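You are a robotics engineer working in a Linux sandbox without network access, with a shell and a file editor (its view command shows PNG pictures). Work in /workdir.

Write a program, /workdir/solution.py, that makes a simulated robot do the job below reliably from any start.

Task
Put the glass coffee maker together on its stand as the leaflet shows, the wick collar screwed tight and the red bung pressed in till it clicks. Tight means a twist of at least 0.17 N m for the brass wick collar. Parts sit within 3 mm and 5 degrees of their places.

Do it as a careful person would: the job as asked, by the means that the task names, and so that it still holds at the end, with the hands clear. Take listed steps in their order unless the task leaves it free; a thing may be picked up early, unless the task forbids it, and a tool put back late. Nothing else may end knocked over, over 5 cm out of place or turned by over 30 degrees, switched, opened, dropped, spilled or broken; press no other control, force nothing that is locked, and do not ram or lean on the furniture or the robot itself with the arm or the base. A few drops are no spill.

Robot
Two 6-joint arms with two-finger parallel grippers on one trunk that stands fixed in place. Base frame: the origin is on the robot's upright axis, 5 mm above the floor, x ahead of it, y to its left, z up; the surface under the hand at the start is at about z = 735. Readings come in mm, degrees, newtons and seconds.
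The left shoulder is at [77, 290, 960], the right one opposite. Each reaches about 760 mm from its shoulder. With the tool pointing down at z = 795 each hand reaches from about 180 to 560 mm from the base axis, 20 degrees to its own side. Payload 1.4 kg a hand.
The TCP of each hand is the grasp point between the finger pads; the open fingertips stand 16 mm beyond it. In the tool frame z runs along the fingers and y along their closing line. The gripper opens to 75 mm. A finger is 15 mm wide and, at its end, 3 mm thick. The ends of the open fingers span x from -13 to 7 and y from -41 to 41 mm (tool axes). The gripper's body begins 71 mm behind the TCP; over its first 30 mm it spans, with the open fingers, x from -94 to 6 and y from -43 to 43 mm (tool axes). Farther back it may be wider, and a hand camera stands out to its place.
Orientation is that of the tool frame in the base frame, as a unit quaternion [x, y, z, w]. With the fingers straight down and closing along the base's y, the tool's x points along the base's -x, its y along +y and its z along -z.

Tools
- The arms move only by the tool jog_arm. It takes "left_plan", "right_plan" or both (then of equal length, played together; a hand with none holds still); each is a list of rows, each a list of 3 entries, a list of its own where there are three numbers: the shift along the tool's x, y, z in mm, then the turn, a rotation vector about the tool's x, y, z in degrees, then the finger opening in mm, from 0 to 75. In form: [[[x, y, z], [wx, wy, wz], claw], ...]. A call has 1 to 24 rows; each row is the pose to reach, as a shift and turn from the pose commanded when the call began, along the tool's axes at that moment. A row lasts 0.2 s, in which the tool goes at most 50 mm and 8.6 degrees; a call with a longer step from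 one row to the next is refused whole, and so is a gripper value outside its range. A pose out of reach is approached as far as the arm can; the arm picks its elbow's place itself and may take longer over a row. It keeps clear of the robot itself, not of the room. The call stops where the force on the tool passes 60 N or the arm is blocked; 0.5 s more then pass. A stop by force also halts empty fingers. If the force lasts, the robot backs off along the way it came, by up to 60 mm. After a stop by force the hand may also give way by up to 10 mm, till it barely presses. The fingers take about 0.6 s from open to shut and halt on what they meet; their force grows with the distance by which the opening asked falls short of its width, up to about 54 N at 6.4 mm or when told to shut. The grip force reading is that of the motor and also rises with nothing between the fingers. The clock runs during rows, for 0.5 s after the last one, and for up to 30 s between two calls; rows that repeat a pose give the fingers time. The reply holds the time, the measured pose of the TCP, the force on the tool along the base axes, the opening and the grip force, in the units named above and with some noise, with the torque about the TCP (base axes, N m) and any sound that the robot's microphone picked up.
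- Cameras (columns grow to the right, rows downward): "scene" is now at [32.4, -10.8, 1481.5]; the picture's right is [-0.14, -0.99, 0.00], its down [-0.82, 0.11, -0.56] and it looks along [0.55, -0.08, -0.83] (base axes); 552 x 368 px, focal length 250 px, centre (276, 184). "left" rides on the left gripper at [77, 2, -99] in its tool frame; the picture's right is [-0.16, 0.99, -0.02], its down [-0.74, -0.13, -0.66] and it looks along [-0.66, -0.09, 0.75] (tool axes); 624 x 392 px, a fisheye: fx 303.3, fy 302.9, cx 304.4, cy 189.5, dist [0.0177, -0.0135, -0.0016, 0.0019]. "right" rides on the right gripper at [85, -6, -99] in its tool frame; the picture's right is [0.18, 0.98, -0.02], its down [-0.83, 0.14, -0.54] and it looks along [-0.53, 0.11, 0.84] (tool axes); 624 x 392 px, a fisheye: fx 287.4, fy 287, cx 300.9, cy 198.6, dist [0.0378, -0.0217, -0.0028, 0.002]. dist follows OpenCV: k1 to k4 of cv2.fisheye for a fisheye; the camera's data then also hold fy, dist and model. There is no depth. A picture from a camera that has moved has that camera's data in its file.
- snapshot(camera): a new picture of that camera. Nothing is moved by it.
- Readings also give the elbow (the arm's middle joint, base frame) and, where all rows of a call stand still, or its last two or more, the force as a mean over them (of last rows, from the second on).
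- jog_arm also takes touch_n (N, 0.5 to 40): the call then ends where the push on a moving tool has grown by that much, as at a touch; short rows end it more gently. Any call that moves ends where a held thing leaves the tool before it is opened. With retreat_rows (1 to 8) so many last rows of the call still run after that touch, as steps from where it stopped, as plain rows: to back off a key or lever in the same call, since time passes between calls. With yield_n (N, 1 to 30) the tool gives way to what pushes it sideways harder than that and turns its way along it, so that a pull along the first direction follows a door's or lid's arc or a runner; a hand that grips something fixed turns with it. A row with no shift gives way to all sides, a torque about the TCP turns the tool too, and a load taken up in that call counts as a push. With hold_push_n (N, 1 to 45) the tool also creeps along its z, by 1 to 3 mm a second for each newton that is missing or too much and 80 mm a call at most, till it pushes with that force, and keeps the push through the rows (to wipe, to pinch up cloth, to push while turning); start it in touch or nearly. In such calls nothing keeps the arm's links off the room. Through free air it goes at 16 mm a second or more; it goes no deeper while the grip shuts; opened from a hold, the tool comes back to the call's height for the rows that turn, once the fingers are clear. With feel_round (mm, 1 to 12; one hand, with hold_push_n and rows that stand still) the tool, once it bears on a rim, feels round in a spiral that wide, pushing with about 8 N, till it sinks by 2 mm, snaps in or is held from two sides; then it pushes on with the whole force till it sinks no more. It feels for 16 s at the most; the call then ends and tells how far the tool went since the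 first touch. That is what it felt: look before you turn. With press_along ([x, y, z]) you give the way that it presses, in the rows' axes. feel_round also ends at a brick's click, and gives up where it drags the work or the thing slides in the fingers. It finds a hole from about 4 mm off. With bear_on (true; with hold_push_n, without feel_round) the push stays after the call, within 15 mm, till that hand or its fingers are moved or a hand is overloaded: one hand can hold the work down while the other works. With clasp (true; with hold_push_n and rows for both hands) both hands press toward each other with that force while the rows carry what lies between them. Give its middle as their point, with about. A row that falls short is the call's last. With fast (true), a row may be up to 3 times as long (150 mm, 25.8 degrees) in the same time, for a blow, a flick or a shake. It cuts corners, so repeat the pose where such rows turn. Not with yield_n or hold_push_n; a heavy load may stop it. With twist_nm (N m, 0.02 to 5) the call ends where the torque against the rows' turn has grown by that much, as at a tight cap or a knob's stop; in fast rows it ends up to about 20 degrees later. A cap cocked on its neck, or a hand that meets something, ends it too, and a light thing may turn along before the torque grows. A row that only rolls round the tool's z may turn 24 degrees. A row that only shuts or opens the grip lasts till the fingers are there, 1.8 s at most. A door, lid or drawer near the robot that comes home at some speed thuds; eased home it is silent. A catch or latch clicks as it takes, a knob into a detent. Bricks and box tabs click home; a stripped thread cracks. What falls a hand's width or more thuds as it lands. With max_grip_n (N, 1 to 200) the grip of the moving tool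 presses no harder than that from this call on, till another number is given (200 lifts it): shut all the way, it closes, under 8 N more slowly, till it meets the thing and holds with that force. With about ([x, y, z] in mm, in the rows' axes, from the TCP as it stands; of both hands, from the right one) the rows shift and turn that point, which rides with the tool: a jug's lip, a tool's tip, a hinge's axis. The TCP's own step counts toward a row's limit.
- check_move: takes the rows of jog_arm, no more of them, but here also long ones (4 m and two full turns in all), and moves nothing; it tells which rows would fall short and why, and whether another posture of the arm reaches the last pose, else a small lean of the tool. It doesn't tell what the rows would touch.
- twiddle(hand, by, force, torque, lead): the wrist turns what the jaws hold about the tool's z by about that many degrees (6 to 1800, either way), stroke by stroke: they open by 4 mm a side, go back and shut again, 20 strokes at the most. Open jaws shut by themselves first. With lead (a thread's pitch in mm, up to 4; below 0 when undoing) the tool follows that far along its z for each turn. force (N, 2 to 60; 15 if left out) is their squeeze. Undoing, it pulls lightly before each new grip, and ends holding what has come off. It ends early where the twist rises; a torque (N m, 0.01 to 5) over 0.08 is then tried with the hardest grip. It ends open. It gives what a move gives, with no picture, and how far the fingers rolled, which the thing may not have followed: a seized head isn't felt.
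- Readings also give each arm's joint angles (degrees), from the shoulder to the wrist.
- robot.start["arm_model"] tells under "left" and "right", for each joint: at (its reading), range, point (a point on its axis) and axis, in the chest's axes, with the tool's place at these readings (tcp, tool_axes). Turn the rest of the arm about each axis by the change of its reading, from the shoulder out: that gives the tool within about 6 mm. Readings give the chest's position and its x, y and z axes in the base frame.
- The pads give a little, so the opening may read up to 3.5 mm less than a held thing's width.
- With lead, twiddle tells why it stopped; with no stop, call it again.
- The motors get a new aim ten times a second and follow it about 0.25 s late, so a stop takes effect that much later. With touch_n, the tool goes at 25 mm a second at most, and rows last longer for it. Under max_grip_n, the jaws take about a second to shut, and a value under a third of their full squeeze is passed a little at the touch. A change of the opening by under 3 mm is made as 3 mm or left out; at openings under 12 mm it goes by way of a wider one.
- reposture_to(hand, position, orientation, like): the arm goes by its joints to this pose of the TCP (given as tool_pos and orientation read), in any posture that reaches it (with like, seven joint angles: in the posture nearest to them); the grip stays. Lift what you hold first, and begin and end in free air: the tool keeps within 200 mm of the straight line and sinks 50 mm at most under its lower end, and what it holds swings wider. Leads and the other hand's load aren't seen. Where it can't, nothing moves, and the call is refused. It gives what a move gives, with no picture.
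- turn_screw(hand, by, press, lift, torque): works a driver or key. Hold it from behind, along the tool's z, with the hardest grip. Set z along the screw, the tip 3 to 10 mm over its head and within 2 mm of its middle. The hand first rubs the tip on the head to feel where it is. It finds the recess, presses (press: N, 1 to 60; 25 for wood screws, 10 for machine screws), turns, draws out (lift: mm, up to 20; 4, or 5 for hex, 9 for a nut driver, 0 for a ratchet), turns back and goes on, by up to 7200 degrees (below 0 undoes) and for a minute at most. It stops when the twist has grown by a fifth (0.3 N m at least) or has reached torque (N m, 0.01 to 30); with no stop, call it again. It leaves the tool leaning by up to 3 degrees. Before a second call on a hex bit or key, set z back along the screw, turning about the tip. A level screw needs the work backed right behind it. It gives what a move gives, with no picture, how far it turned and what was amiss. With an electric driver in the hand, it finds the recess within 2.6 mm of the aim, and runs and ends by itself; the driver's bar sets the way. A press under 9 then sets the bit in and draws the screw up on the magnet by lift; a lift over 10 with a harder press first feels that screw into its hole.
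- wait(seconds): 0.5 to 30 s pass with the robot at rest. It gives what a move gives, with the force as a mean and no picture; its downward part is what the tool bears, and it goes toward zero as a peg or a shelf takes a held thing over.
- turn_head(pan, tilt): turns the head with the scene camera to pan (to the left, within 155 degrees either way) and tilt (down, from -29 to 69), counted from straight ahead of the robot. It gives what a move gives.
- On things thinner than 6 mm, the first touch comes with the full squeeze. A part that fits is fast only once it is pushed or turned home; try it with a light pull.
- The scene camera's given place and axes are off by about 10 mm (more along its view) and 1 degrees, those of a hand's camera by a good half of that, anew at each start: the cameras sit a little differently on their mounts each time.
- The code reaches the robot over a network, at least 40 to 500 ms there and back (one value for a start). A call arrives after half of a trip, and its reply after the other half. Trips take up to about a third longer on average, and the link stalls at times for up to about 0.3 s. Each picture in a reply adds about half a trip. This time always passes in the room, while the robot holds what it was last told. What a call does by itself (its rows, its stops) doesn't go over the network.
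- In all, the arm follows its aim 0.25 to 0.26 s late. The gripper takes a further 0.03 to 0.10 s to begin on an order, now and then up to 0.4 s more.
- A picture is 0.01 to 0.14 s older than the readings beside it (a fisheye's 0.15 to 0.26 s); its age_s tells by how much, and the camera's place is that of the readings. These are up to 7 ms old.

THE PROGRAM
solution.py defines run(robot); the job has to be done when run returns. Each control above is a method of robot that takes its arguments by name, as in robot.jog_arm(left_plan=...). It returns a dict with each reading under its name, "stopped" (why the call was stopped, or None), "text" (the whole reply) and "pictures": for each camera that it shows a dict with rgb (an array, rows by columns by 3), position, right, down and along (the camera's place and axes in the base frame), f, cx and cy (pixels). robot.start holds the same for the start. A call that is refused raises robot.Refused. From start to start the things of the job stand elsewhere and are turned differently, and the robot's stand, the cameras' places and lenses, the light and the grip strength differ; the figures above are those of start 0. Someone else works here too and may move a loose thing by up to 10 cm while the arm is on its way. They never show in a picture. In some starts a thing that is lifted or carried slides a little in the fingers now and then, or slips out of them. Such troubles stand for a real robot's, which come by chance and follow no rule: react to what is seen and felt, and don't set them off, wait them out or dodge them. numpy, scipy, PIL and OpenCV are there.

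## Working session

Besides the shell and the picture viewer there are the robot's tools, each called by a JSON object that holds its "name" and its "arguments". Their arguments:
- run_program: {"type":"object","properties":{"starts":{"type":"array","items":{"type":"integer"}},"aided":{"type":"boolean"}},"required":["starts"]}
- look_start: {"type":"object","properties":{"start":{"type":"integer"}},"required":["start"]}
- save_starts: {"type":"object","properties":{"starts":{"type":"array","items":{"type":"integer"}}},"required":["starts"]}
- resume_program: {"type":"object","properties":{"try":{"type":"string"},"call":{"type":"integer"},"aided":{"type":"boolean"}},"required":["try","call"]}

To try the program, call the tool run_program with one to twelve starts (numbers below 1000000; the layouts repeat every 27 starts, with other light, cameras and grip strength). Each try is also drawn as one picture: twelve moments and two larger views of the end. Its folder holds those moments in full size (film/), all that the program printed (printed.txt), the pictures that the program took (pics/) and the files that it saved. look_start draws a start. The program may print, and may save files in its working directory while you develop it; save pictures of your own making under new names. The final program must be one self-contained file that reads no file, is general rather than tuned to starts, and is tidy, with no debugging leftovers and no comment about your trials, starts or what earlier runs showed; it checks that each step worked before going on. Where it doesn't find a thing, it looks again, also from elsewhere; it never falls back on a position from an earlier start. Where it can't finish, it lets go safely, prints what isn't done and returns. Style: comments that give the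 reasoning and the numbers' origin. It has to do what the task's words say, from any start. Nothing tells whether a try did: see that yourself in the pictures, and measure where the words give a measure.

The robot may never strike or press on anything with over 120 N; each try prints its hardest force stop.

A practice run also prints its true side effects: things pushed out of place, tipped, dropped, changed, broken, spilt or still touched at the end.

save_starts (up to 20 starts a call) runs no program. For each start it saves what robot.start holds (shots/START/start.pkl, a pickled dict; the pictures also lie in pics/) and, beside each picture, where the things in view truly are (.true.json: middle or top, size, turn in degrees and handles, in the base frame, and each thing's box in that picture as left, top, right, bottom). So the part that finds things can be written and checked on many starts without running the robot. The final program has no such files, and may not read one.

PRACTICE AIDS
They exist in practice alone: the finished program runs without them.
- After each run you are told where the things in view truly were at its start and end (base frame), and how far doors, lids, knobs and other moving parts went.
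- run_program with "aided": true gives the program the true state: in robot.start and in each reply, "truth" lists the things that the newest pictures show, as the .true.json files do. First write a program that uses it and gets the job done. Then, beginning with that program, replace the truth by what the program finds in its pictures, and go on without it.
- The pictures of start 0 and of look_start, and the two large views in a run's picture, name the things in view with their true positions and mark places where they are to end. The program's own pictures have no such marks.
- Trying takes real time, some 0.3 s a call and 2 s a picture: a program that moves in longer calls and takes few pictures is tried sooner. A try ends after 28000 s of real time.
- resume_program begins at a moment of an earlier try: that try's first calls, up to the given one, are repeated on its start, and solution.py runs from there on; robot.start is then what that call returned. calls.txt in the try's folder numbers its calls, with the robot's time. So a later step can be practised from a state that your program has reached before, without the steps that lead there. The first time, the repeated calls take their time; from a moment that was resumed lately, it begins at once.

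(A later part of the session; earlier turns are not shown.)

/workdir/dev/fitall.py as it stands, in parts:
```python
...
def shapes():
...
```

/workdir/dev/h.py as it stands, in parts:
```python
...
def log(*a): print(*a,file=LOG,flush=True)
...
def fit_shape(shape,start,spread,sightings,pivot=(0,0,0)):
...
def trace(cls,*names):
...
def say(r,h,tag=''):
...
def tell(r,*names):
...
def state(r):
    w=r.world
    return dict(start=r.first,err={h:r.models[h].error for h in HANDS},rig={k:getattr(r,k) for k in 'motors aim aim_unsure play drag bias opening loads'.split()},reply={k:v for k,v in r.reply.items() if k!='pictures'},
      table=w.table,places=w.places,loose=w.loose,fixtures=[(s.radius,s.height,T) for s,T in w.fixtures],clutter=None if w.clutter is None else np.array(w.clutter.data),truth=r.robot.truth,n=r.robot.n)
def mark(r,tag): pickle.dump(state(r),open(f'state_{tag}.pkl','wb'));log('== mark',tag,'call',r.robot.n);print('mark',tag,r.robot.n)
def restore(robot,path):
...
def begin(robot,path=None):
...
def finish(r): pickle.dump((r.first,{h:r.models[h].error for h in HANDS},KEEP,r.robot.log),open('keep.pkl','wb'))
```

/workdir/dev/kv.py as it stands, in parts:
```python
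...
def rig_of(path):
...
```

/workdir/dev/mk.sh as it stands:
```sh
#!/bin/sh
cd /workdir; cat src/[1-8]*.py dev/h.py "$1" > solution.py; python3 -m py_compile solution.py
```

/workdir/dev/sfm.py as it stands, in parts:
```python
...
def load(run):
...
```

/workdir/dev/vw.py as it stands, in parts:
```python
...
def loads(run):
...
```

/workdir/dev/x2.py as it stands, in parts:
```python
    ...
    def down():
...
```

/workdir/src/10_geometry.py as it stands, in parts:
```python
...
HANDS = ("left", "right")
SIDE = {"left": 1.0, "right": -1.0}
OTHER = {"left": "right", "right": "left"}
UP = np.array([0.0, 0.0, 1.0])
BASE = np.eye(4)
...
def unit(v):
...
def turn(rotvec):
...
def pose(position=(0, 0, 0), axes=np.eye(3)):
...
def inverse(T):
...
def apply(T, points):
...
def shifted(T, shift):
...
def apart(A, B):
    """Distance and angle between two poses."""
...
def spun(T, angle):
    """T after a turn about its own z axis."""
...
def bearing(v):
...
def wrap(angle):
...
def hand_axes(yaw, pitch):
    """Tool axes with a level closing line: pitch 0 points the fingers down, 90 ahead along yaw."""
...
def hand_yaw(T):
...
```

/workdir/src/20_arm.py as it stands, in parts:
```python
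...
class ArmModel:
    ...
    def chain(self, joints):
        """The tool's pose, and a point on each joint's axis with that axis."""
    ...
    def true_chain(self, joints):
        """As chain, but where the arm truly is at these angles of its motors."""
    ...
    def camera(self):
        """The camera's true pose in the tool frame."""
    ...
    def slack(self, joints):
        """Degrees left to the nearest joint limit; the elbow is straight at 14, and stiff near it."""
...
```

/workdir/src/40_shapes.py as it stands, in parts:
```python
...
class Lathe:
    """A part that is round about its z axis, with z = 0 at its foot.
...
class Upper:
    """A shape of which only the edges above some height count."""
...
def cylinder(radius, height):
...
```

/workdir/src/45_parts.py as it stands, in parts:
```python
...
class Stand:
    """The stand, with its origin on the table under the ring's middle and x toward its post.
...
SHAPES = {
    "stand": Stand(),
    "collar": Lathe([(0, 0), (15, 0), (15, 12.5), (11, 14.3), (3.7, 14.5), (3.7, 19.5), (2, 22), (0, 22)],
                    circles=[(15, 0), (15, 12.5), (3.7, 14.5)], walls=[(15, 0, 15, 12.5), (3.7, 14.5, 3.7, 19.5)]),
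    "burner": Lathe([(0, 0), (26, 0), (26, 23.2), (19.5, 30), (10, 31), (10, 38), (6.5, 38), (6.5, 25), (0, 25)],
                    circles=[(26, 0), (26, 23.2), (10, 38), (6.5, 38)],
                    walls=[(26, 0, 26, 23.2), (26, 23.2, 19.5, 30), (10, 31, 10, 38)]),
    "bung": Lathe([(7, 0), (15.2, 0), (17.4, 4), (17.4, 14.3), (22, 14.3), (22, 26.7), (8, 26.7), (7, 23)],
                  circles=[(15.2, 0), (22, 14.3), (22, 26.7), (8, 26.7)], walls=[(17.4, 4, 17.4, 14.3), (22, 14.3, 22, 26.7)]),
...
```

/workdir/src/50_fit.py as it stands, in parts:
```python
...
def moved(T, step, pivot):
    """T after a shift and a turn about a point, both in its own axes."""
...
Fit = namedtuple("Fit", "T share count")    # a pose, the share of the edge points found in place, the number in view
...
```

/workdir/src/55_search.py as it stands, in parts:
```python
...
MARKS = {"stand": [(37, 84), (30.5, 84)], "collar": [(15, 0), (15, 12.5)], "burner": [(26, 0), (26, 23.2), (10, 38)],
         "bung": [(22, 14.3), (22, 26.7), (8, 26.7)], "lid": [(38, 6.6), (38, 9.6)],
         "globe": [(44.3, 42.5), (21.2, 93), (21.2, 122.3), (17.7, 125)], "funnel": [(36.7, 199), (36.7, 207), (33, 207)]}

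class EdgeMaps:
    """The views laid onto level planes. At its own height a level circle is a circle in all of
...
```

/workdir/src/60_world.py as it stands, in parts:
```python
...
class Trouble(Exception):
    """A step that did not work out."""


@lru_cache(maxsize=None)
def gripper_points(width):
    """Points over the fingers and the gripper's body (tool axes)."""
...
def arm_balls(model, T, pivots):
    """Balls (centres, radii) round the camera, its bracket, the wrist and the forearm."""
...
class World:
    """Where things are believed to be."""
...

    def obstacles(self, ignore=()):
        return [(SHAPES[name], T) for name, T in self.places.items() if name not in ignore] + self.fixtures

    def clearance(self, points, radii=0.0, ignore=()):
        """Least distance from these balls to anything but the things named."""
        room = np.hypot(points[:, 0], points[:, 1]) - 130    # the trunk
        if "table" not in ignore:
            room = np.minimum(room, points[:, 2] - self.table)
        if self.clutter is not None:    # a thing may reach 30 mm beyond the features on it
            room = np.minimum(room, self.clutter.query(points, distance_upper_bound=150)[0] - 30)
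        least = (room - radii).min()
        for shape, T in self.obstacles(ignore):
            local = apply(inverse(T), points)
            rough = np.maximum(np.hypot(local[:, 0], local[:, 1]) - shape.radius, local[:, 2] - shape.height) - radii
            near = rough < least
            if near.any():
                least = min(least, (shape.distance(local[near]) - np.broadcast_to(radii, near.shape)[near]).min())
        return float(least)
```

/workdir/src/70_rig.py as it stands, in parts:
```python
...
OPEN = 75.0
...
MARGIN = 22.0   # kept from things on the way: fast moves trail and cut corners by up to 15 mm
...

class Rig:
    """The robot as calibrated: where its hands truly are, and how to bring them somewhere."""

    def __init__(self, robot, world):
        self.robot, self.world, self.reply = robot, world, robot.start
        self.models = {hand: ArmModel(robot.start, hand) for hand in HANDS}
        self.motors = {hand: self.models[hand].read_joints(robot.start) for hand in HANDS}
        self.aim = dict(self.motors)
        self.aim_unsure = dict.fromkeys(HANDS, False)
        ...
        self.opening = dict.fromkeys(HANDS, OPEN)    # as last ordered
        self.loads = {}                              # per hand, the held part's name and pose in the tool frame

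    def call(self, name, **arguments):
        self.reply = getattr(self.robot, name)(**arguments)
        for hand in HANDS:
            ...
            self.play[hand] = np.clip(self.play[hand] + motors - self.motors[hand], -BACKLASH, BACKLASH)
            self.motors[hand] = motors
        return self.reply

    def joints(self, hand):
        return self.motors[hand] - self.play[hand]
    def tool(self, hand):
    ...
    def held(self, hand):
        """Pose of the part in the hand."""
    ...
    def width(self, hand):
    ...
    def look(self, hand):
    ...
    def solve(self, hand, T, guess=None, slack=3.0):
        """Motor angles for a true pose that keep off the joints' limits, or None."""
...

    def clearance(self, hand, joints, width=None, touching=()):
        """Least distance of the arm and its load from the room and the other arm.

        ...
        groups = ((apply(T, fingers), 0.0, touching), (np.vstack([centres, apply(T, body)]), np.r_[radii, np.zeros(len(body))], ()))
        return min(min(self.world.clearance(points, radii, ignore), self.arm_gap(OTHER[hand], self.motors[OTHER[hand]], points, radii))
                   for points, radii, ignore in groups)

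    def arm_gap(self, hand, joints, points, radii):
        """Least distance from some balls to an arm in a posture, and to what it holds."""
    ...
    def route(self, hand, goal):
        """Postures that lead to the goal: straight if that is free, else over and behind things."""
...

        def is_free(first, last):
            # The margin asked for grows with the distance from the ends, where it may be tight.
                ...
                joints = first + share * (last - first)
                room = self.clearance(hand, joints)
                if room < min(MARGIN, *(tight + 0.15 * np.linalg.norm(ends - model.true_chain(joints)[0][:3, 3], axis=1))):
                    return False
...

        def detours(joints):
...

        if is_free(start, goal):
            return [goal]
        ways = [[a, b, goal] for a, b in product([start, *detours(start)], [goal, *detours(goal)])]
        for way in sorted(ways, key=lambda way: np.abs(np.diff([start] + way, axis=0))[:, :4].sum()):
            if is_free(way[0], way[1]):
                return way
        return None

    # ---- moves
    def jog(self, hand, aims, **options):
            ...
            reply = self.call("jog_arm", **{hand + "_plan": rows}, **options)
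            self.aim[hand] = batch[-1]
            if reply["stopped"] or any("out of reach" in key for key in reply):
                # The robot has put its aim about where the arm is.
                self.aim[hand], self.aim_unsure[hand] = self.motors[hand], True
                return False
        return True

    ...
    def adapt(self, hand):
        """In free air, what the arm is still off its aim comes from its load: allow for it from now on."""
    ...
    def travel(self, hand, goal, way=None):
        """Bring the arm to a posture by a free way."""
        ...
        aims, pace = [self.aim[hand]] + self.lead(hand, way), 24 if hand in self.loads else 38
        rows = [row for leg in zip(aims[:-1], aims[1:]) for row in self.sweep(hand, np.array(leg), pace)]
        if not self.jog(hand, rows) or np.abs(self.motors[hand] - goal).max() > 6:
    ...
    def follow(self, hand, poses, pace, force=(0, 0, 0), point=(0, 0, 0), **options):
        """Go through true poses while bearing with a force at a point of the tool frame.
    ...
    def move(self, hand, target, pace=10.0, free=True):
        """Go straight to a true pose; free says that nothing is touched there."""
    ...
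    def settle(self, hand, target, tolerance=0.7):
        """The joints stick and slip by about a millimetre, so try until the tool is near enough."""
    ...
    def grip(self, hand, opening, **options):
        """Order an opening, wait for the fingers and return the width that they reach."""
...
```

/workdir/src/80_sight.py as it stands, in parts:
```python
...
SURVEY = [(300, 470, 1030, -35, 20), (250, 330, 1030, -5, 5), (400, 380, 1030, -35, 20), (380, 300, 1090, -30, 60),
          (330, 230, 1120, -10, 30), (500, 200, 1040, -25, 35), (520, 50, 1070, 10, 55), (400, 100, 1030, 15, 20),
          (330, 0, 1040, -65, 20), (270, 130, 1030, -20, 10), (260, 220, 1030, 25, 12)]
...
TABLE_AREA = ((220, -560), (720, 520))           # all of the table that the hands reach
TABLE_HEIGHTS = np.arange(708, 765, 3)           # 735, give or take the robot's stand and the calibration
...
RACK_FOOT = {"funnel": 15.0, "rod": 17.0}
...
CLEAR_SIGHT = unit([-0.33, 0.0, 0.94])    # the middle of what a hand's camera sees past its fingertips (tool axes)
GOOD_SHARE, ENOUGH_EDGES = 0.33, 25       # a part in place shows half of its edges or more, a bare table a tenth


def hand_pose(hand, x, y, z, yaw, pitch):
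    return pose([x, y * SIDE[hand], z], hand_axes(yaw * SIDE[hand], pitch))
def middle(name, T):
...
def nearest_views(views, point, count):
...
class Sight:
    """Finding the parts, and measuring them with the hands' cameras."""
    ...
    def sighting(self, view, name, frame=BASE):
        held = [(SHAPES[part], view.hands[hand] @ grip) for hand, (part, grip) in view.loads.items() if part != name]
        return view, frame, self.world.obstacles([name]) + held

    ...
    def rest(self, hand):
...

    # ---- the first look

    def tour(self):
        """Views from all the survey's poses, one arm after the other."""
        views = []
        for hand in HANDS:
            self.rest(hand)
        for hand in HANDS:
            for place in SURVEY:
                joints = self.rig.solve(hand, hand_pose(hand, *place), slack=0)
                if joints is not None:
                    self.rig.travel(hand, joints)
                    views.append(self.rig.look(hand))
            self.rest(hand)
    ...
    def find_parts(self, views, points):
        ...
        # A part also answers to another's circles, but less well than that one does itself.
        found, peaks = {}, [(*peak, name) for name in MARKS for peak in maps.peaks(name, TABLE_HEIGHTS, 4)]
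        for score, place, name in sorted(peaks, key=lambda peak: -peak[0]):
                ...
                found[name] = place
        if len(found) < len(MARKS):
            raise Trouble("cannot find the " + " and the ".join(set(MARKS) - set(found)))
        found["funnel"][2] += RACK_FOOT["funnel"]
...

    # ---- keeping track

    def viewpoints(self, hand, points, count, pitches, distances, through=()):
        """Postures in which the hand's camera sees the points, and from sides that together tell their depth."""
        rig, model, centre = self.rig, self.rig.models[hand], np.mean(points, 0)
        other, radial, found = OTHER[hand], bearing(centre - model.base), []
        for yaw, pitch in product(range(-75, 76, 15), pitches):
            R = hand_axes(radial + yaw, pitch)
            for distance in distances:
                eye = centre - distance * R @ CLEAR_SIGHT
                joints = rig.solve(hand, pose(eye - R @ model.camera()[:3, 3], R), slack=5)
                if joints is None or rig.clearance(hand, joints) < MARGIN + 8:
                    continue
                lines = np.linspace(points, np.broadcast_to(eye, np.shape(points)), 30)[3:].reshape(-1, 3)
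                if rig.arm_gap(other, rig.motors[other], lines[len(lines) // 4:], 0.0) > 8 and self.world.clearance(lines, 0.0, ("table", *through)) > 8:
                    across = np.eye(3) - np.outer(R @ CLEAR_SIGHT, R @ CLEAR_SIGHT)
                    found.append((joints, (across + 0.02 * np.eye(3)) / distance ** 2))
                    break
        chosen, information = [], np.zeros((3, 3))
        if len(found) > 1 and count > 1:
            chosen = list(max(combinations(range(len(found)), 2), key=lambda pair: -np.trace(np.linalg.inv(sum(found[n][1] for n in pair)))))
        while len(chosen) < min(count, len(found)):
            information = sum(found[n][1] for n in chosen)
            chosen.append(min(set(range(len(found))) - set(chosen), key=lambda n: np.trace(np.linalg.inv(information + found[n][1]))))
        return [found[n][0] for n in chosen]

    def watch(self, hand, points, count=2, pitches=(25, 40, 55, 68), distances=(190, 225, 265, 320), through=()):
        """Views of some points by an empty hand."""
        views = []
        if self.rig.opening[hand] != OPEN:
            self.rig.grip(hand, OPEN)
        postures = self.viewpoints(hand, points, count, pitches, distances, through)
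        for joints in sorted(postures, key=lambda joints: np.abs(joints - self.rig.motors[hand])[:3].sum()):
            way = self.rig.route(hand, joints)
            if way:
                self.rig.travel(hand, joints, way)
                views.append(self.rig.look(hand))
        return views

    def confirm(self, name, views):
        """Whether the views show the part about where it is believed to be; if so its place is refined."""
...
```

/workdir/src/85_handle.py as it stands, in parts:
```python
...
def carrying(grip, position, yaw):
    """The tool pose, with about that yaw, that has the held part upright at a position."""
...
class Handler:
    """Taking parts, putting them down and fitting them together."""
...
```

```bash
cd /workdir && cut -c1-220 runs/024_start5/dbg.txt
```

```text
138 176s >lower left [404.5 280.  758.5] -3.2970741007220767 1.5
139  177.9            p [402.4 282.3 777.7] z [ -0.3  -0.1 -57.3] yaw -3.2 F [-3.4, 0.3, 0.2] M [-0.03, 0.09, 0.02] w 29.1 50.5 held [403.8 281.1 758. ]
142 F 10 yaw -3 d [ 0.1  0.4 -0.3] [-3.2, 0.1, 8.8] Mz -0.04 -0.02 lag [-0.2  2.1  1.2 -2.5  0.1 -0.2] -125.0 -61.0 -64.0 [767.0, 789.0] [396.0, 281.0]
145 F 20 yaw -3 d [-0.2  0.3 -0.5] [0.5, 0.3, 19.8] Mz 0.01 -0.01 lag [-0.1  4.7  2.5 -5.3 -0.1 -0.3] -125.0 -61.0 -64.0 [767.0, 789.0] [396.0, 281.0]
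148 F 20 yaw -43 d [-2.2 -2.6 -0.8] [-3.0, 0.6, 18.2] Mz 0.01 0.02 lag [-0.1  4.4  2.6 -4.4 -2.6 -0.5] -164.0 -61.0 -103.0 [767.0, 789.0] [396.0, 281.0]
151 F 20 yaw -83 d [-4.4 -2.2 -1. ] [-0.2, 0.9, 19.0] Mz 0.05 -0.03 lag [ 0.   4.5  2.6 -2.2 -3.9 -0.6] 156.0 -61.0 -143.0 [767.0, 789.0] [396.0, 281.0]
154 F 0 yaw -83 d [-2.1 -0.2  0.2] [-3.3, 1.0, 0.2] Mz 0.03 -0.02 lag [ 0.1  0.4 -0.3 -0.6  0.2  0.1] 155.0 -61.0 -144.0 [767.0, 789.0] [397.0, 282.0]
     fit burner   [159] d [-2.   3.1  1.2] rot [ 0. -0. -0.] share 0.53 n 180
163  205.9 regrip     p [400.3 280.8 778. ] z [ -0.1  -0.2 -57.3] yaw 86.9 F [1.7, 0.2, 0.7] M [0.05, 0.07, 0.0] w 29.1 51.2 held [401.4 282.3 758.3]
== mark s0 call 163
166 F 10 yaw 87 d [-1.8 -0.  -0.6] [3.8, 0.5, 9.5] Mz 0.04 0.08 lag [ 0.1  2.4  1.5 -1.1  2.4 -0.1] 155.0 -62.0 -143.0 [767.0, 789.0] [395.0, 282.0]
169 F 20 yaw 86 d [-2.8  0.7 -0.8] [1.4, 0.2, 17.9] Mz -0.01 0.03 lag [-0.   4.4  2.8 -1.1  4.3 -0.3] 155.0 -62.0 -143.0 [767.0, 789.0] [395.0, 282.0]
172 F 20 yaw 47 d [-2.4  0.1 -1.2] [-1.0, -1.0, 17.8] Mz 0.07 0.06 lag [ 0.1  4.7  2.4 -3.9  3.4 -0.8] 116.0 -62.0 178.0 [766.0, 789.0] [395.0, 282.0]
175 F 20 yaw 7 d [-2.7 -0.7 -1.5] [1.1, -1.2, 20.1] Mz 0.03 -0.02 lag [ 0.1  4.7  2.2 -5.2  0.8 -0.5] 76.0 -62.0 138.0 [766.0, 788.0] [395.0, 282.0]
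178 F 20 yaw -32 d [-3.3 -2.2 -1.4] [1.5, 0.0, 18.1] Mz 0.04 0.02 lag [ 0.1  4.3  2.3 -4.9 -1.6 -0.8] 37.0 -62.0 99.0 [766.0, 788.0] [395.0, 282.0]
181 F 20 yaw -72 d [-4.1 -1.7 -1.8] [0.6, 0.4, 19.1] Mz 0.0 0.04 lag [ 0.1  4.1  2.8 -3.1 -3.7 -0.7] -3.0 -62.0 59.0 [766.0, 788.0] [395.0, 282.0]
184 F 0 yaw -72 d [-0.5 -0.2 -1.1] [5.6, -0.9, -2.5] Mz 0.08 0.01 lag [ 0.  -0.4 -0.3 -0.1  0.3 -0.1] -3.0 -62.0 59.0 [766.0, 788.0] [398.0, 281.0]
     fit burner   [189] d [ 0.5 -0.1  0.3] rot [0. 0. 0.] share 0.63 n 186
192  240.5 regrip     p [402.  281.3 778.8] z [  0.2   0.  -57.3] yaw 87.0 F [1.3, 0.1, 0.8] M [0.02, 0.06, -0.01] w 29.1 50.9 held [403.2 282.8 759.1]
== mark s1 call 192
195 F 10 yaw 87 d [-1.2  0.8 -0.2] [-2.3, 0.4, 10.4] Mz 0.06 0.07 lag [ 0.   2.6  1.3 -0.4  2.  -0.3] -3.0 -62.0 59.0 [766.0, 788.0] [397.0, 282.0]
198 F 20 yaw 87 d [-1.7  1.5 -0.4] [0.1, 0.1, 20.3] Mz 0.13 0.13 lag [ 0.1  4.4  2.8 -1.   4.3 -0.2] -3.0 -62.0 59.0 [766.0, 788.0] [397.0, 282.0]
201 F 20 yaw 47 d [-1.2  0.4 -0.8] [2.0, 1.4, 20.6] Mz 0.14 0.06 lag [ 0.1  5.1  2.  -3.3  3.4 -0.9] -43.0 -62.0 19.0 [766.0, 788.0] [397.0, 282.0]
204 F 20 yaw 8 d [-1.1 -0.9 -0.8] [-2.0, 0.9, 19.5] Mz 0.08 0.07 lag [ 0.1  4.8  2.3 -5.   0.8 -0.5] -83.0 -62.0 -21.0 [766.0, 788.0] [397.0, 282.0]
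207 F 20 yaw -32 d [-1.7 -2.4 -1.2] [-3.8, -0.5, 19.4] Mz 0.07 0.0 lag [ 0.2  4.4  2.4 -4.6 -1.5 -0.4] -122.0 -62.0 -60.0 [765.0, 787.0] [397.0, 282.0]
210 F 20 yaw -72 d [-3.1 -2.4 -1.3] [1.3, 1.2, 18.2] Mz -0.02 -0.01 lag [ 0.3  4.4  2.7 -2.9 -3.2 -0.5] -162.0 -62.0 -100.0 [765.0, 787.0] [397.0, 282.0]
213 F 0 yaw -72 d [-1.4 -0.1 -0.2] [-3.4, 0.2, -3.3] Mz -0.04 0.01 lag [ 0.2 -0.3 -0.3 -0.4  0.2 -0. ] -163.0 -63.0 -100.0 [765.0, 788.0] [397.0, 282.0]
     fit burner   [218] d [-0.8  0.5  0.2] rot [ 0.  0. -0.] share 0.58 n 184
223  276.6 regrip     p [400.2 282.2 778.6] z [  0.3  -0.1 -57.3] yaw 86.7 F [0.2, -0.1, -0.7] M [0.0, 0.05, 0.0] w 29.1 51.2 held [401.5 283.7 758.9]
== mark s2 call 223
226 F 10 yaw 86 d [-1.6  1.  -0.4] [-5.6, 0.8, 10.1] Mz 0.11 0.06 lag [ 0.   2.6  1.2 -0.4  2.4 -0. ] -163.0 -63.0 -100.0 [765.0, 788.0] [395.0, 283.0]
229 F 20 yaw 86 d [-2.4  1.  -1. ] [0.7, 0.8, 18.3] Mz 0.08 0.05 lag [ 0.1  4.5  2.5 -0.7  4.3 -0.1] -163.0 -63.0 -100.0 [765.0, 787.0] [395.0, 283.0]
232 F 20 yaw 47 d [-1.9  0.3 -1.1] [-0.4, 2.3, 18.9] Mz 0.08 0.07 lag [ 0.1  4.8  2.2 -3.7  3.2 -0.6] 158.0 -63.0 -139.0 [765.0, 787.0] [395.0, 283.0]
235 F 20 yaw 7 d [-2.2 -0.4 -1.4] [-1.1, 0.2, 19.0] Mz 0.03 0.03 lag [ 0.2  4.6  2.4 -5.3  0.9 -0.8] 118.0 -63.0 -179.0 [765.0, 787.0] [395.0, 283.0]
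238 F 20 yaw -32 d [-2.7 -1.8 -1.5] [0.1, 0.6, 17.8] Mz 0.08 0.01 lag [ 0.2  4.3  2.4 -4.9 -1.4 -0.6] 79.0 -63.0 142.0 [765.0, 787.0] [395.0, 283.0]
241 F 20 yaw -72 d [-4.  -1.5 -1.8] [2.3, 0.1, 19.2] Mz 0.03 -0.04 lag [ 0.2  4.2  2.7 -2.9 -3.6 -0.7] 39.0 -63.0 102.0 [765.0, 787.0] [395.0, 283.0]
244 F 0 yaw -72 d [ 0.6 -1.2 -0.1] [6.0, -1.1, -4.4] Mz 0.05 -0.01 lag [ 0.1 -0.3 -0.3  0.1  0.4 -0.4] 39.0 -63.0 102.0 [765.0, 788.0] [399.0, 281.0]
     fit burner   [249] d [ 2.  -0.8 -0.3] rot [ 0.  0. -0.] share 0.58 n 186
252  311.1 regrip     p [403.5 281.2 779.1] z [ -0.2  -0.2 -57.3] yaw 86.6 F [0.9, -0.4, 0.8] M [0.03, -0.04, 0.02] w 29.1 50.9 held [404.6 282.6 759.3]
== mark s3 call 252
255 F 10 yaw 86 d [-0.7  0.5  0. ] [2.3, 0.1, 10.4] Mz 0.02 0.06 lag [ 0.   1.9  1.9 -1.   2.6  0.1] 38.0 -63.0 101.0 [765.0, 787.0] [398.0, 282.0]
258 F 20 yaw 86 d [-1.5  1.  -0. ] [2.3, 0.0, 19.9] Mz 0.09 0.03 lag [ 0.4  4.4  3.  -1.2  4.6 -0.1] 38.0 -63.0 101.0 [765.0, 787.0] [398.0, 282.0]
261 F 20 yaw 46 d [-1.4  0.  -0.4] [-2.4, 0.1, 20.7] Mz 0.11 0.1 lag [ 0.2  4.7  2.6 -4.   3.4 -0.3] -2.0 -64.0 62.0 [764.0, 786.0] [398.0, 282.0]
264 F 20 yaw 6 d [-1.6 -0.5 -0.5] [-0.9, 0.5, 19.9] Mz 0.06 0.04 lag [ 0.1  4.8  2.3 -5.2  0.7 -0.4] -42.0 -64.0 22.0 [764.0, 786.0] [398.0, 282.0]
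267 F 20 yaw -33 d [-2.4 -1.3 -0.6] [0.8, -0.4, 20.0] Mz 0.03 0.02 lag [ 0.2  4.2  2.8 -5.2 -1.5 -0.4] -82.0 -64.0 -18.0 [764.0, 786.0] [398.0, 282.0]
270 F 20 yaw -73 d [-3.4 -0.6 -0.9] [4.8, 0.6, 19.1] Mz 0.06 0.04 lag [ 0.2  4.4  2.8 -3.  -3.8 -0.3] -121.0 -64.0 -57.0 [764.0, 786.0] [398.0, 282.0]
273 F 0 yaw -73 d [-0.4  0.5  0.5] [-5.4, -0.1, -1.9] Mz 0.07 0.0 lag [ 0.3 -0.5  0.1 -0.7  0.1  0.1] -122.0 -64.0 -58.0 [765.0, 787.0] [400.0, 281.0]
     fit burner   [278] d [ 1.   0.7 -0.1] rot [0. 0. 0.] share 0.54 n 184
283  347.4 regrip     p [404.  281.7 778.3] z [ -0.   -0.2 -57.3] yaw 86.8 F [0.3, 0.2, 0.5] M [0.01, -0.02, 0.01] w 29.1 51.2 held [405.2 283.2 758.6]
== mark s4 call 283
286 F 10 yaw 86 d [-1.   0.6 -0.6] [2.1, 1.3, 9.8] Mz 0.1 0.05 lag [ 0.1  2.   1.2 -0.3  2.6  0. ] -122.0 -64.0 -58.0 [764.0, 786.0] [399.0, 282.0]
289 F 20 yaw 86 d [-1.9  0.6 -0.8] [-2.0, -0.2, 17.7] Mz 0.09 0.05 lag [ 0.1  4.3  3.1 -1.2  4.4  0. ] -122.0 -64.0 -58.0 [764.0, 786.0] [399.0, 282.0]
292 F 20 yaw 46 d [-1.5 -0.1 -1. ] [-1.7, -0.6, 19.6] Mz 0.06 0.1 lag [ 0.2  4.8  2.4 -3.8  3.4 -0.3] -162.0 -64.0 -98.0 [764.0, 786.0] [399.0, 282.0]
295 F 20 yaw 6 d [-1.6 -1.  -1.2] [3.6, 1.1, 19.5] Mz 0.11 0.08 lag [ 0.   4.9  2.  -4.8  0.6 -0.3] 158.0 -64.0 -138.0 [764.0, 786.0] [399.0, 282.0]
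298 F 20 yaw -34 d [-2.5 -2.4 -1.4] [1.6, -0.6, 18.7] Mz 0.01 -0.01 lag [ 0.1  4.5  2.3 -4.6 -1.4 -0.2] 118.0 -64.0 -178.0 [763.0, 785.0] [399.0, 282.0]
301 F 20 yaw -74 d [-3.6 -2.2 -1.3] [2.5, 0.4, 19.3] Mz 0.02 0.05 lag [ 0.2  4.4  2.6 -2.7 -3.5 -0. ] 77.0 -64.0 141.0 [763.0, 785.0] [399.0, 282.0]
304 F 0 yaw -75 d [-0.  -0.5  0.2] [-0.5, 0.1, -4.5] Mz 0.03 0.01 lag [ 0.3 -0.3  0.  -0.6  0.3  0.1] 77.0 -64.0 141.0 [764.0, 787.0] [401.0, 282.0]
     fit burner   [309] d [ 1.4  0.5 -0.1] rot [ 0.  0. -0.] share 0.57 n 185
312  382.2 regrip     p [405.5 282.6 778.4] z [  0.2  -0.1 -57.3] yaw 87.0 F [1.3, 0.6, -0.3] M [0.07, -0.03, -0.01] w 28.7 51.0 held [406.8 284.1 758.6]
== mark s5 call 312
315 F 10 yaw 87 d [-0.9  0.7 -0.3] [0.0, 0.5, 11.5] Mz 0.07 0.03 lag [ 0.1  2.6  1.3 -0.3  2.3  0.3] 77.0 -64.0 141.0 [763.0, 785.0] [400.0, 282.0]
318 F 20 yaw 87 d [-2.1  0.7 -0.5] [-0.8, 1.2, 20.3] Mz 0.03 0.07 lag [-0.1  5.1  2.8 -0.8  4.3 -0.3] 77.0 -64.0 141.0 [763.0, 785.0] [400.0, 282.0]
321 F 20 yaw 47 d [-1.2  0.1 -0.8] [-1.9, 0.3, 19.6] Mz 0.1 0.11 lag [ 0.1  4.7  2.6 -3.8  3.3 -0.3] 37.0 -64.0 101.0 [763.0, 785.0] [400.0, 282.0]
324 F 20 yaw 7 d [-1.  -0.8 -1.1] [0.4, 0.0, 19.0] Mz 0.07 0.02 lag [ 0.2  5.   2.1 -4.8  0.8 -0.5] -3.0 -64.0 61.0 [763.0, 785.0] [400.0, 282.0]
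327 F 20 yaw -33 d [-2.  -2.3 -1.4] [1.3, -0.1, 19.1] Mz 0.03 0.0 lag [ 0.1  4.4  2.5 -4.6 -1.3 -0.3] -43.0 -64.0 21.0 [763.0, 785.0] [400.0, 282.0]
330 F 20 yaw -73 d [-3.3 -2.2 -1.4] [-0.4, 0.3, 18.2] Mz 0.03 0.0 lag [ 0.2  4.2  2.9 -3.  -3.5 -0.2] -83.0 -64.0 -19.0 [763.0, 785.0] [400.0, 282.0]
333 F 0 yaw -73 d [-1.4 -1.2 -0.5] [-1.0, 0.1, -1.0] Mz 0.01 0.04 lag [-0.1 -0.5  0.3 -0.5  0.  -0.4] -83.0 -65.0 -18.0 [763.0, 785.0] [401.0, 282.0]
     fit burner   [338] d [-0.6 -0.6 -0.1] rot [0. 0. 0.] share 0.59 n 185
344  419.4 regrip     p [404.6 281.8 778.1] z [  0.3   0.1 -57.3] yaw 86.8 F [1.3, -0.7, -0.5] M [-0.01, 0.05, -0.01] w 28.7 51.0 held [406.  283.4 758.4]
== mark s6 call 344
```

```bash
cd /workdir && cat > dev/x11.py <<'E'
def run(robot):
    r=begin(robot,'/workdir/runs/024_start5/state_s6.pkl');S=Sight(r);H=Handler(r,S);w=r.world
    try:
        h='left';m=r.models[h];n='collar'
        tip=np.array([0,0,8.]);c=r.held(h)[:3,3];radial=bearing(c-m.base)
        def rel():
            t=r.robot.truth;return t['collar']['yaw'],t['burner']['yaw'],wrap(t['collar']['yaw']-t['burner']['yaw']),t['collar']['foot_top_z'],t['burner']['centre'][:2]
        Y=[hand_yaw(r.tool(h))]
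        def twist(by,F,pace=15):
            y0=Y[0];k=int(abs(by)/7)+1;Y[0]-=by
            G=[carrying(r.loads[h][1],c,y0-by*(i+1)/k) for i in range(k)]
            ok=r.follow(h,G,pace,-F*UP,tip);p=r.reply;lag=(r.aim[h]-r.motors[h]-r.bias[h]).round(1);r.look(h);q=r.reply
            log(r.robot.n,'F',F,'yaw %.0f %.1f'%(Y[0],hand_yaw(r.tool(h))),'d',(r.held(h)[:3,3]-c).round(1),p[h+'_force'],'Mz',p[h+'_wrist_torque'][2],q[h+'_wrist_torque'][2],'lag',lag,*rel())
        for stroke in range(4):
            Y[0]=hand_yaw(r.tool(h));twist(0.1,10);twist(0.1,20);F=20
            while wrap(Y[0]-radial)>-70:
                b=rel()[1];twist(12,F)
                if abs(wrap(rel()[1]-b))>6:
                    if F==20: mark(r,'spin')
                    F+=5
                if F>50: return
            twist(0.1,0);T=r.tool(h);r.grip(h,44);c=r.held(h)[:3,3]
            ys=np.linspace(hand_yaw(T),radial+90,25)[1:];r.follow(h,[carrying(r.loads[h][1],c,y) for y in ys],36);r.adapt(h)
            v=r.look(h);S.confirm('burner',[v]);c=w.places['burner'][:3,3]+31*UP
            r.settle(h,carrying(r.loads[h][1],c,radial+90));r.grip(h,0);say(r,h,'regrip');mark(r,f's{stroke+7}')
    finally: finish(r)
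E
dev/mk.sh dev/x11.py
```

```text
(no output)
```

{"name": "resume_program", "arguments": {"try": "024_start5", "call": 344, "aided": true}}

```text
start 5: the program ran to its end; ended at 453 s after 33 calls; force stops 0; side effects: balloon wick is still touched; picture: runs/025_start5/film.png
truly, at the start (base frame, mm): coffee maker stand middle [481.0, -97.0, 777.0], turned -100.0 degrees; copper spirit burner middle [474.0, 51.0, 751.0], turned -88.0 degrees; glass globe middle [563.0, 192.0, 795.0], turned -85.0 degrees; glass funnel middle [538.0, -348.0, 843.0], turned -92.0 degrees; blue filter rod middle [541.0, -258.0, 798.0], turned -92.0 degrees; black funnel lid middle [352.0, -208.0, 750.0], turned -114.0 degrees; brass wick collar middle [395.0, 153.0, 743.0], turned -114.0 degrees; red rubber bung middle [463.0, 165.0, 746.0], turned -101.0 degrees
truly, at the end (base frame, mm): coffee maker stand middle [481.0, -97.0, 777.0], turned -100.0 degrees; copper spirit burner middle [397.0, 280.0, 751.0], turned -134.0 degrees; glass globe middle [558.0, 274.0, 795.0], turned -85.0 degrees; glass funnel middle [538.0, -348.0, 843.0], turned -92.0 degrees; blue filter rod middle [541.0, -258.0, 798.0], turned -92.0 degrees; black funnel lid middle [352.0, -208.0, 750.0], turned -114.0 degrees; brass wick collar middle [397.0, 280.0, 773.0], turned 172.0 degrees; red rubber bung middle [463.0, 165.0, 746.0], turned -101.0 degrees; leaflet middle [735.0, 159.0, 865.0], turned -89.0 degrees
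mark spin 359
```

```bash
cd /workdir && cut -c1-220 runs/025_start5/dbg.txt
```

```text
347 F 10 yaw 87 86.5 d [-1.5  0.9 -0.4] [-2.5, -0.9, 10.0] Mz 0.04 0.06 lag [-0.1  2.6  1.3 -0.5  1.9 -0.1] -84.0 -65.0 -19.0 [763.0, 785.0] [399.0, 282.0]
350 F 20 yaw 87 86.4 d [-2.2  1.2 -0.6] [2.3, 0.7, 19.5] Mz 0.05 0.01 lag [-0.   4.6  2.7 -0.8  4.3 -0. ] -84.0 -65.0 -19.0 [763.0, 785.0] [399.0, 282.0]
353 F 20 yaw 75 74.9 d [-1.9  1.3 -0.7] [-1.0, 0.2, 19.9] Mz 0.07 0.08 lag [ 0.2  5.1  2.2 -1.5  4.4 -0.5] -95.0 -65.0 -30.0 [763.0, 785.0] [399.0, 282.0]
356 F 20 yaw 63 63.4 d [-1.5  0.4 -0.8] [-1.0, 0.7, 20.1] Mz 0.11 0.16 lag [ 0.3  4.9  2.3 -2.5  4.2 -0.8] -107.0 -65.0 -42.0 [763.0, 785.0] [399.0, 282.0]
359 F 20 yaw 51 50.9 d [-2.2 -0.6 -0.9] [1.1, -0.3, 20.7] Mz 0.2 0.09 lag [ 0.2  5.   2.1 -3.3  3.7 -0.6] -119.0 -77.0 -42.0 [763.0, 785.0] [399.0, 281.0]
== mark spin call 359
362 F 25 yaw 39 39.0 d [-2.4 -1.4 -1. ] [-0.8, 0.5, 25.7] Mz 0.14 0.09 lag [ 0.1  6.   2.9 -5.3  4.1 -0.8] -131.0 -86.0 -45.0 [763.0, 785.0] [398.0, 281.0]
365 F 30 yaw 27 27.5 d [-5.4 -1.6 -2.9] [-0.1, -1.2, 28.4] Mz 0.14 0.15 lag [ 0.1  7.1  3.  -6.9  3.8 -1.1] -142.0 -96.0 -46.0 [762.0, 785.0] [398.0, 280.0]
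368 F 35 yaw 15 15.6 d [-8.2 -1.4 -5.1] [0.7, -0.9, 32.6] Mz 0.21 0.15 lag [ 0.2  7.8  3.7 -9.   2.9 -1.2] -154.0 -106.0 -48.0 [762.0, 785.0] [397.0, 281.0]
371 F 40 yaw 3 3.7 d [-8.8 -2.2 -5.5] [1.3, 0.0, 37.2] Mz 0.2 0.14 lag [  0.2   8.8   4.5 -10.9   1.6  -1.4] -166.0 -116.0 -50.0 [762.0, 784.0] [397.0, 280.0]
374 F 45 yaw -9 -8.0 d [-9.3 -3.2 -5.7] [2.8, -0.5, 41.1] Mz 0.18 0.17 lag [  0.2   9.8   4.4 -11.8  -0.   -1.6] -177.0 -125.0 -52.0 [762.0, 784.0] [397.0, 280.0]
377 F 50 yaw -21 -19.7 d [-10.1  -4.4  -5.6] [1.0, 1.1, 46.2] Mz 0.14 0.14 lag [  0.3  11.    5.5 -12.8  -1.9  -1.9] 172.0 -134.0 -54.0 [762.0, 784.0] [397.0, 280.0]
```

```bash
cd /workdir && cat > dev/t11.py <<'E'
exec(open('/workdir/dev/kv.py').read().split("if __name__")[0])
r,S,H=rig_of('runs/023_start5/state_engaged.pkl');w=r.world
def gap(r,h,q,width):
    T,p,_=r.models[h].true_chain(q);P=apply(T,gripper_points(width));c,rad=arm_balls(r.models[h],T,p)
    o=OTHER[h];return r.arm_gap(o,r.motors[o],P,0.),r.arm_gap(o,r.motors[o],c,rad)
print(gap(r,'left',r.motors['left'],29),r.tool('left')[:3,3],r.tool('right')[:3,3],hand_yaw(r.tool('right')),r.tool('right')[:3,2])
T=r.tool('left')
for dz in (0,20,40):
    q=r.solve('left',shifted(spun(T,4),-dz*UP),r.motors['left']);print(dz,gap(r,'left',q,29))
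# in the air
r.loads={}
for pb in (70,80,90):
  for pos in ([360,100,170],[380,150,170],[380,150,130],[340,150,200]):
    pos=np.array(pos)+w.table*UP;rb=bearing(pos-r.models['right'].base);ra=bearing(pos-r.models['left'].base)
    R=hand_axes(rb,pb);B=pose(pos+12*UP-8*R[:,2],R);qb=r.solve('right',B)
    if qb is None: print(pb,pos,'no B');continue
    r.motors['right']=qb;r.reply['right_width']=75;out=[]
    for y in range(-100,101,25):
        qa=r.solve('left',pose(pos+49.5*UP,hand_axes(ra+y,0)))
        out.append(None if qa is None else round(min(gap(r,'left',qa,29))))
    print(pb,pos,round(ra),round(rb),'slack',round(r.models['right'].slack(qb)),out)
E
python3 dev/t11.py
```

```text
(35.456915770946715, 17.127643546577417) [402.67 281.08 776.93] [381.27 184.1  880.79] 74.27278424306951 [ 0.18  0.62 -0.77]
0 (31.906149896318134, 14.93789168942348)
20 (35.32587431787356, 7.821389883058558)
40 (46.80037463937802, 7.070485094879096)
70 [360.   100.   892.59] -34 53 slack 46 [-20, -24, -1, -2, -2, 1, 5, 1, 5]
70 [380.   150.   892.59] -25 55 slack 57 [-13, -26, 0, -2, 0, 2, 3, 3, 4]
70 [380.   150.   852.59] -25 55 slack 48 [-13, -26, 0, -2, 0, 2, 3, 3, 4]
70 [340.   150.   922.59] -28 58 slack 56 [-20, -25, 0, -2, -2, 1, 6, 1, 5]
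80 [360.   100.   892.59] -34 53 slack 30 [-2, -2, -1, 0, 6, 13, 16, 15, 13]
80 [380.   150.   892.59] -25 55 slack 36 [0, -2, -2, -1, 8, 14, 17, 14, 13]
80 [380.   150.   852.59] -25 55 slack 28 [0, -2, -2, -1, 8, 14, 17, 14, 13]
80 [340.   150.   922.59] -28 58 slack 40 [-2, -2, -1, 0, 6, 13, 16, 14, 13]
90 [360.   100.   892.59] -34 53 slack 8 [-1, -2, -1, 1, 15, 17, 18, 18, 18]
90 [380.   150.   892.59] -25 55 slack 16 [-2, -2, 0, 5, 16, 17, 18, 18, 18]
90 [380.   150.   852.59] -25 55 slack 9 [-2, -2, 0, 5, 16, 17, 18, 18, 18]
90 [340.   150.   922.59] -28 58 slack 19 [-1, -1, -1, 1, 16, 17, 18, 18, 18]
```

```bash
cd /workdir && cp -r src src_v1 && python3 - <<'E'
def sub(p,a,b,n=1):
    s=open(p).read();assert s.count(a)>=1,(p,a);open(p,'w').write(s.replace(a,b) if n==0 else s.replace(a,b,n))
# shapes
sub('src/45_parts.py','''    "bung": Lathe(''','''    "lamp": Lathe([(0, 0), (26, 0), (26, 23.2), (19.5, 30), (15, 30.4), (15, 43), (11, 44.8), (3.7, 45), (3.7, 50), (2, 52.5), (0, 52.5)],
                  circles=[(26, 0), (26, 23.2), (15, 30.5), (15, 43), (3.7, 45)],    # the burner with its collar screwed on
                  walls=[(26, 0, 26, 23.2), (26, 23.2, 19.5, 30), (15, 30.5, 15, 43), (3.7, 45, 3.7, 50)]),
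    "bung": Lathe(''')
sub('src/55_search.py','''(33, 207)]}''','''(33, 207)],
         "lamp": [(26, 0), (26, 23.2), (15, 43)]}''')
# world
sub('src/60_world.py','''    """A step that did not work out."""
''','''    """A step that did not work out."""


STRAY = 100.0    # how far someone else may move a loose thing
''')
sub('src/60_world.py','''    def obstacles(self, ignore=()):
        return [(SHAPES[name], T) for name, T in self.places.items() if name not in ignore] + self.fixtures

    def clearance(self, points, radii=0.0, ignore=()):
        """Least distance from these balls to anything but the things named."""''','''    def obstacles(self, ignore=()):
        return [(SHAPES[name], T) for name, T in self.places.items() if name not in ignore] + self.fixtures

    def clearance(self, points, radii=0.0, ignore=(), wary=False):
        """Least distance from these balls to anything but the things named; if wary, also to
        wherever a loose part may have been moved."""''')
sub('src/60_world.py','''        least = (room - radii).min()
''','''        for name in self.loose if wary else ():
            aside = np.hypot(*(points - self.places[name][:3, 3])[:, :2].T) - SHAPES[name].radius - STRAY
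            room = np.minimum(room, np.maximum(aside, points[:, 2] - self.table - SHAPES[name].height))
        least = (room - radii).min()
''')
# rig
p='src/70_rig.py'
sub(p,'''part's name and pose in the tool frame
''','''part's name and pose in the tool frame
        self.span = {}                               # per hand, the opening that was read on that part
        self.heard = ""
''')
sub(p,'''            self.motors[hand] = motors
        return self.reply
''','''            self.motors[hand] = motors
        self.heard += f" {self.reply.get('heard') or ''}"
        return self.reply
''')
sub(p,'''def clearance(self, hand, joints, width=None, touching=()):''','''def clearance(self, hand, joints, width=None, touching=(), wary=False):''')
sub(p,'''self.world.clearance(points, radii, ignore), self''','''self.world.clearance(points, radii, ignore, wary), self''')
sub(p,'''        def is_free(first, last):''','''        def is_free(first, last, wary=False):''')
sub(p,'''room = self.clearance(hand, joints)
''','''room = self.clearance(hand, joints, wary=wary)
''')
sub(p,'''        if is_free(start, goal):
            return [goal]
        ways = [[a, b, goal] for a, b in product([start, *detours(start)], [goal, *detours(goal)])]
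        for way in sorted(ways, key=lambda way: np.abs(np.diff([start] + way, axis=0))[:, :4].sum()):
            if is_free(way[0], way[1]):
                return way
        return None
''','''        if is_free(start, goal, wary=np.linalg.norm(ends[1] - ends[0]) > 40):
            return [goal]
        ways = [[a, b, goal] for a, b in product([start, *detours(start)], [goal, *detours(goal)])]
        ways.sort(key=lambda way: np.abs(np.diff([start] + way, axis=0))[:, :4].sum())
        return next((way for wary in (True, False) for way in ways if is_free(way[0], way[1], wary)), None)
''')
sub(p,'''            self.aim[hand] = batch[-1]
            if reply["stopped"] or any("out of reach" in key for key in reply):
                # The robot has put its aim about where the arm is.
                self.aim[hand], self.aim_unsure[hand] = self.motors[hand], True
                return False
''','''            stopped = reply["stopped"] or any("out of reach" in key for key in reply)
            # After a stop the robot has put its aim about where the arm is.
            self.aim[hand] = self.motors[hand] if stopped else batch[-1]
            self.aim_unsure[hand] |= bool(stopped)
            if hand in self.loads and self.width(hand) < self.span[hand] - 5:
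                name, grip = self.loads.pop(hand)
                self.world.places[name] = self.tool(hand) @ grip
                raise Dropped(name, hand)
            if stopped:
                return False
''')
sub(p,'''class Rig:
''','''class Dropped(Trouble):
    def __init__(self, name, hand):
        super().__init__(f"the {name} slipped out of the {hand} hand")
        self.name, self.hand = name, hand


class Rig:
''')
sub(p,'''rows = [row for leg in zip(aims[:-1], aims[1:]) for row''','''rows = [row for leg in zip(aims[:-1], aims[1:]) for row''')
E
cat > /tmp/s80.py <<'E'
s=open('/workdir/src/80_sight.py').read()
head=s[:s.index("    # ---- keeping track")]
head=head.replace('''        found, peaks = {}, [(*peak, name) for name in MARKS for peak in maps.peaks(name, TABLE_HEIGHTS, 4)]''','''        found, names = {}, [name for name in MARKS if name != "lamp"]
        peaks = [(*peak, name) for name in names for peak in maps.peaks(name, TABLE_HEIGHTS, 4)]''')
head=head.replace('''        if len(found) < len(MARKS):
            raise Trouble("cannot find the " + " and the ".join(set(MARKS) - set(found)))''','''        if len(found) < len(names):
            raise Trouble("cannot find the " + " and the ".join(set(names) - set(found)))''')
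head=head.replace('''        return view, frame, self.world.obstacles([name]) + held''','''        through = ["funnel"] if name == "rod" else []    # the rod shows well through the glass
        return view, frame, self.world.obstacles([name] + through) + held''')
head=head.replace('''        for hand in HANDS:
            self.rest(hand)
        for hand in HANDS:
            for place in SURVEY:''','''        hands = [hand for hand in HANDS if hand not in self.rig.loads]
        for hand in hands:
            self.rest(hand)
        for hand in hands:
            for place in SURVEY:''')
head=head.replace('''                if joints is not None:
                    self.rig.travel(hand, joints)
                    views.append(self.rig.look(hand))''','''                if joints is not None:
                    views += self.visit(hand, joints)''')
head=head.replace('''    # ---- the first look
''','''    def visit(self, hand, joints):
        """The view from a posture, in a list that is empty if there is no way there."""
        way = self.rig.clearance(hand, joints) > 10 and self.rig.route(hand, joints)
        if not way:
            return []
        self.rig.travel(hand, joints, way)
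        return [self.rig.look(hand)]

    # ---- the first look
''')
tail='''    # ---- keeping track

    def viewpoints(self, hand, points, count, pitches, distances, through):
        """Postures in which the hand's camera sees the points, and from sides that together tell their depth."""
        rig, model, centre = self.rig, self.rig.models[hand], points[0]
        other, radial, found = OTHER[hand], bearing(centre - model.base), []
        for yaw, pitch in product(range(-75, 76, 15), pitches):
            R = hand_axes(radial + yaw, pitch)
            for distance in distances:
                eye = centre - distance * R @ CLEAR_SIGHT
                joints = rig.solve(hand, pose(eye - R @ model.camera()[:3, 3], R), slack=5)
                if joints is None or rig.clearance(hand, joints, OPEN, wary=True) < MARGIN + 8:
                    continue
                lines = np.linspace(points, np.broadcast_to(eye, np.shape(points)), 30)[3:].reshape(-1, 3)
                if (rig.arm_gap(other, rig.motors[other], lines[len(lines) // 4:], 0.0) > 8
                        and self.world.clearance(lines, 0.0, ("table", *through)) > 8):
                    across = np.eye(3) - np.outer(R @ CLEAR_SIGHT, R @ CLEAR_SIGHT)
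                    found.append((joints, (across + 0.02 * np.eye(3)) / distance ** 2))
                    break

        def blur(chosen):
            return np.trace(np.linalg.inv(sum(found[n][1] for n in chosen)))

        chosen = list(min(combinations(range(len(found)), min(count, len(found), 2)), key=blur)) if found else []
        while len(chosen) < min(count, len(found)):
            chosen.append(min(set(range(len(found))) - set(chosen), key=lambda n: blur(chosen + [n])))
        return [found[n][0] for n in chosen]

    def watch(self, hand, points, count=2, pitches=(25, 40, 55, 68), distances=(190, 225, 265, 320), through=()):
        """Views of some points by an empty hand, aimed at the first of them."""
        if self.rig.opening[hand] != OPEN:
            self.rig.grip(hand, OPEN)
        postures = self.viewpoints(hand, points, count, pitches, distances, through)
        postures.sort(key=lambda joints: np.abs(joints - self.rig.motors[hand])[:3].sum())
        return [view for joints in postures for view in self.visit(hand, joints)]

    def confirm(self, name, views):
        """Whether the views show the part about where it is believed to be; if so its place is refined."""
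        tilt = 0 if name in self.world.loose or name == "stand" else 1.0
        spread = [2.5, 2.5, 1.5, tilt, tilt, 1.0 * (name == "stand")]
        fit = self.fit(name, self.world.places[name], spread, views)
        if is_good(fit):
            self.world.places[name] = fit.T
        return is_good(fit)

    def check(self, name, hand, views=()):
        """Make sure of a part's place, in these views or else in new ones by this hand. False if it had moved."""
        if views and self.confirm(name, views):
            return True
        if self.confirm(name, self.watch(hand, [middle(name, self.world.places[name])], through=(name,))):
            return True
        self.search(name)
        return False

    def review(self, hand, point, names):
        """Before a hand goes down among things: check those that may have been moved into its way. False if one had."""
        near = [name for name in sorted(self.world.loose & set(names))
                if np.linalg.norm((self.world.places[name][:3, 3] - point)[:2]) < STRAY + SHAPES[name].radius + HAND_ROOM]
        views = [self.rig.look(hand), self.rig.look(OTHER[hand])] if near else []
        unmoved = all([self.check(name, OTHER[hand], views) for name in near])
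        self.rest(OTHER[hand])
        return unmoved

    def search(self, name):
        """Look for a part that is no longer where it was: round that place first, then everywhere."""
        rig, world, shape = self.rig, self.world, SHAPES[name]
        was = world.places.pop(name)
        last, yaw = np.r_[was[:2, 3], world.table], bearing(was[:3, 0])
        world.loose.discard(name)
        # Until it is found, all the room where it may be is kept clear of.
        world.fixtures.append((cylinder(STRAY + shape.radius, shape.height), pose(last)))
        try:
            for hand in HANDS:
                self.rise(hand, world.table + shape.height + 60)
            hand = min(set(HANDS) - set(rig.loads), key=lambda hand: np.linalg.norm(last - rig.models[hand].base))
            views = self.watch(hand, [last + 140 * UP], 4, (5, 15, 25), (200, 260))
        finally:
            world.fixtures.pop()
        for area in ((last[:2] - 170, last[:2] + 170), TABLE_AREA):
            views += self.tour() if area is TABLE_AREA else []
            for score, place in EdgeMaps(views, *area).peaks(name, [world.table], 5) if views and name in MARKS else ():
                T = spun(pose(place), yaw)
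                if score > 0.2 and world.clearance(middle(name, T)[None], ignore=("table",)) > 8:
                    world.places[name] = T
                    world.loose |= {name} - {"stand"}
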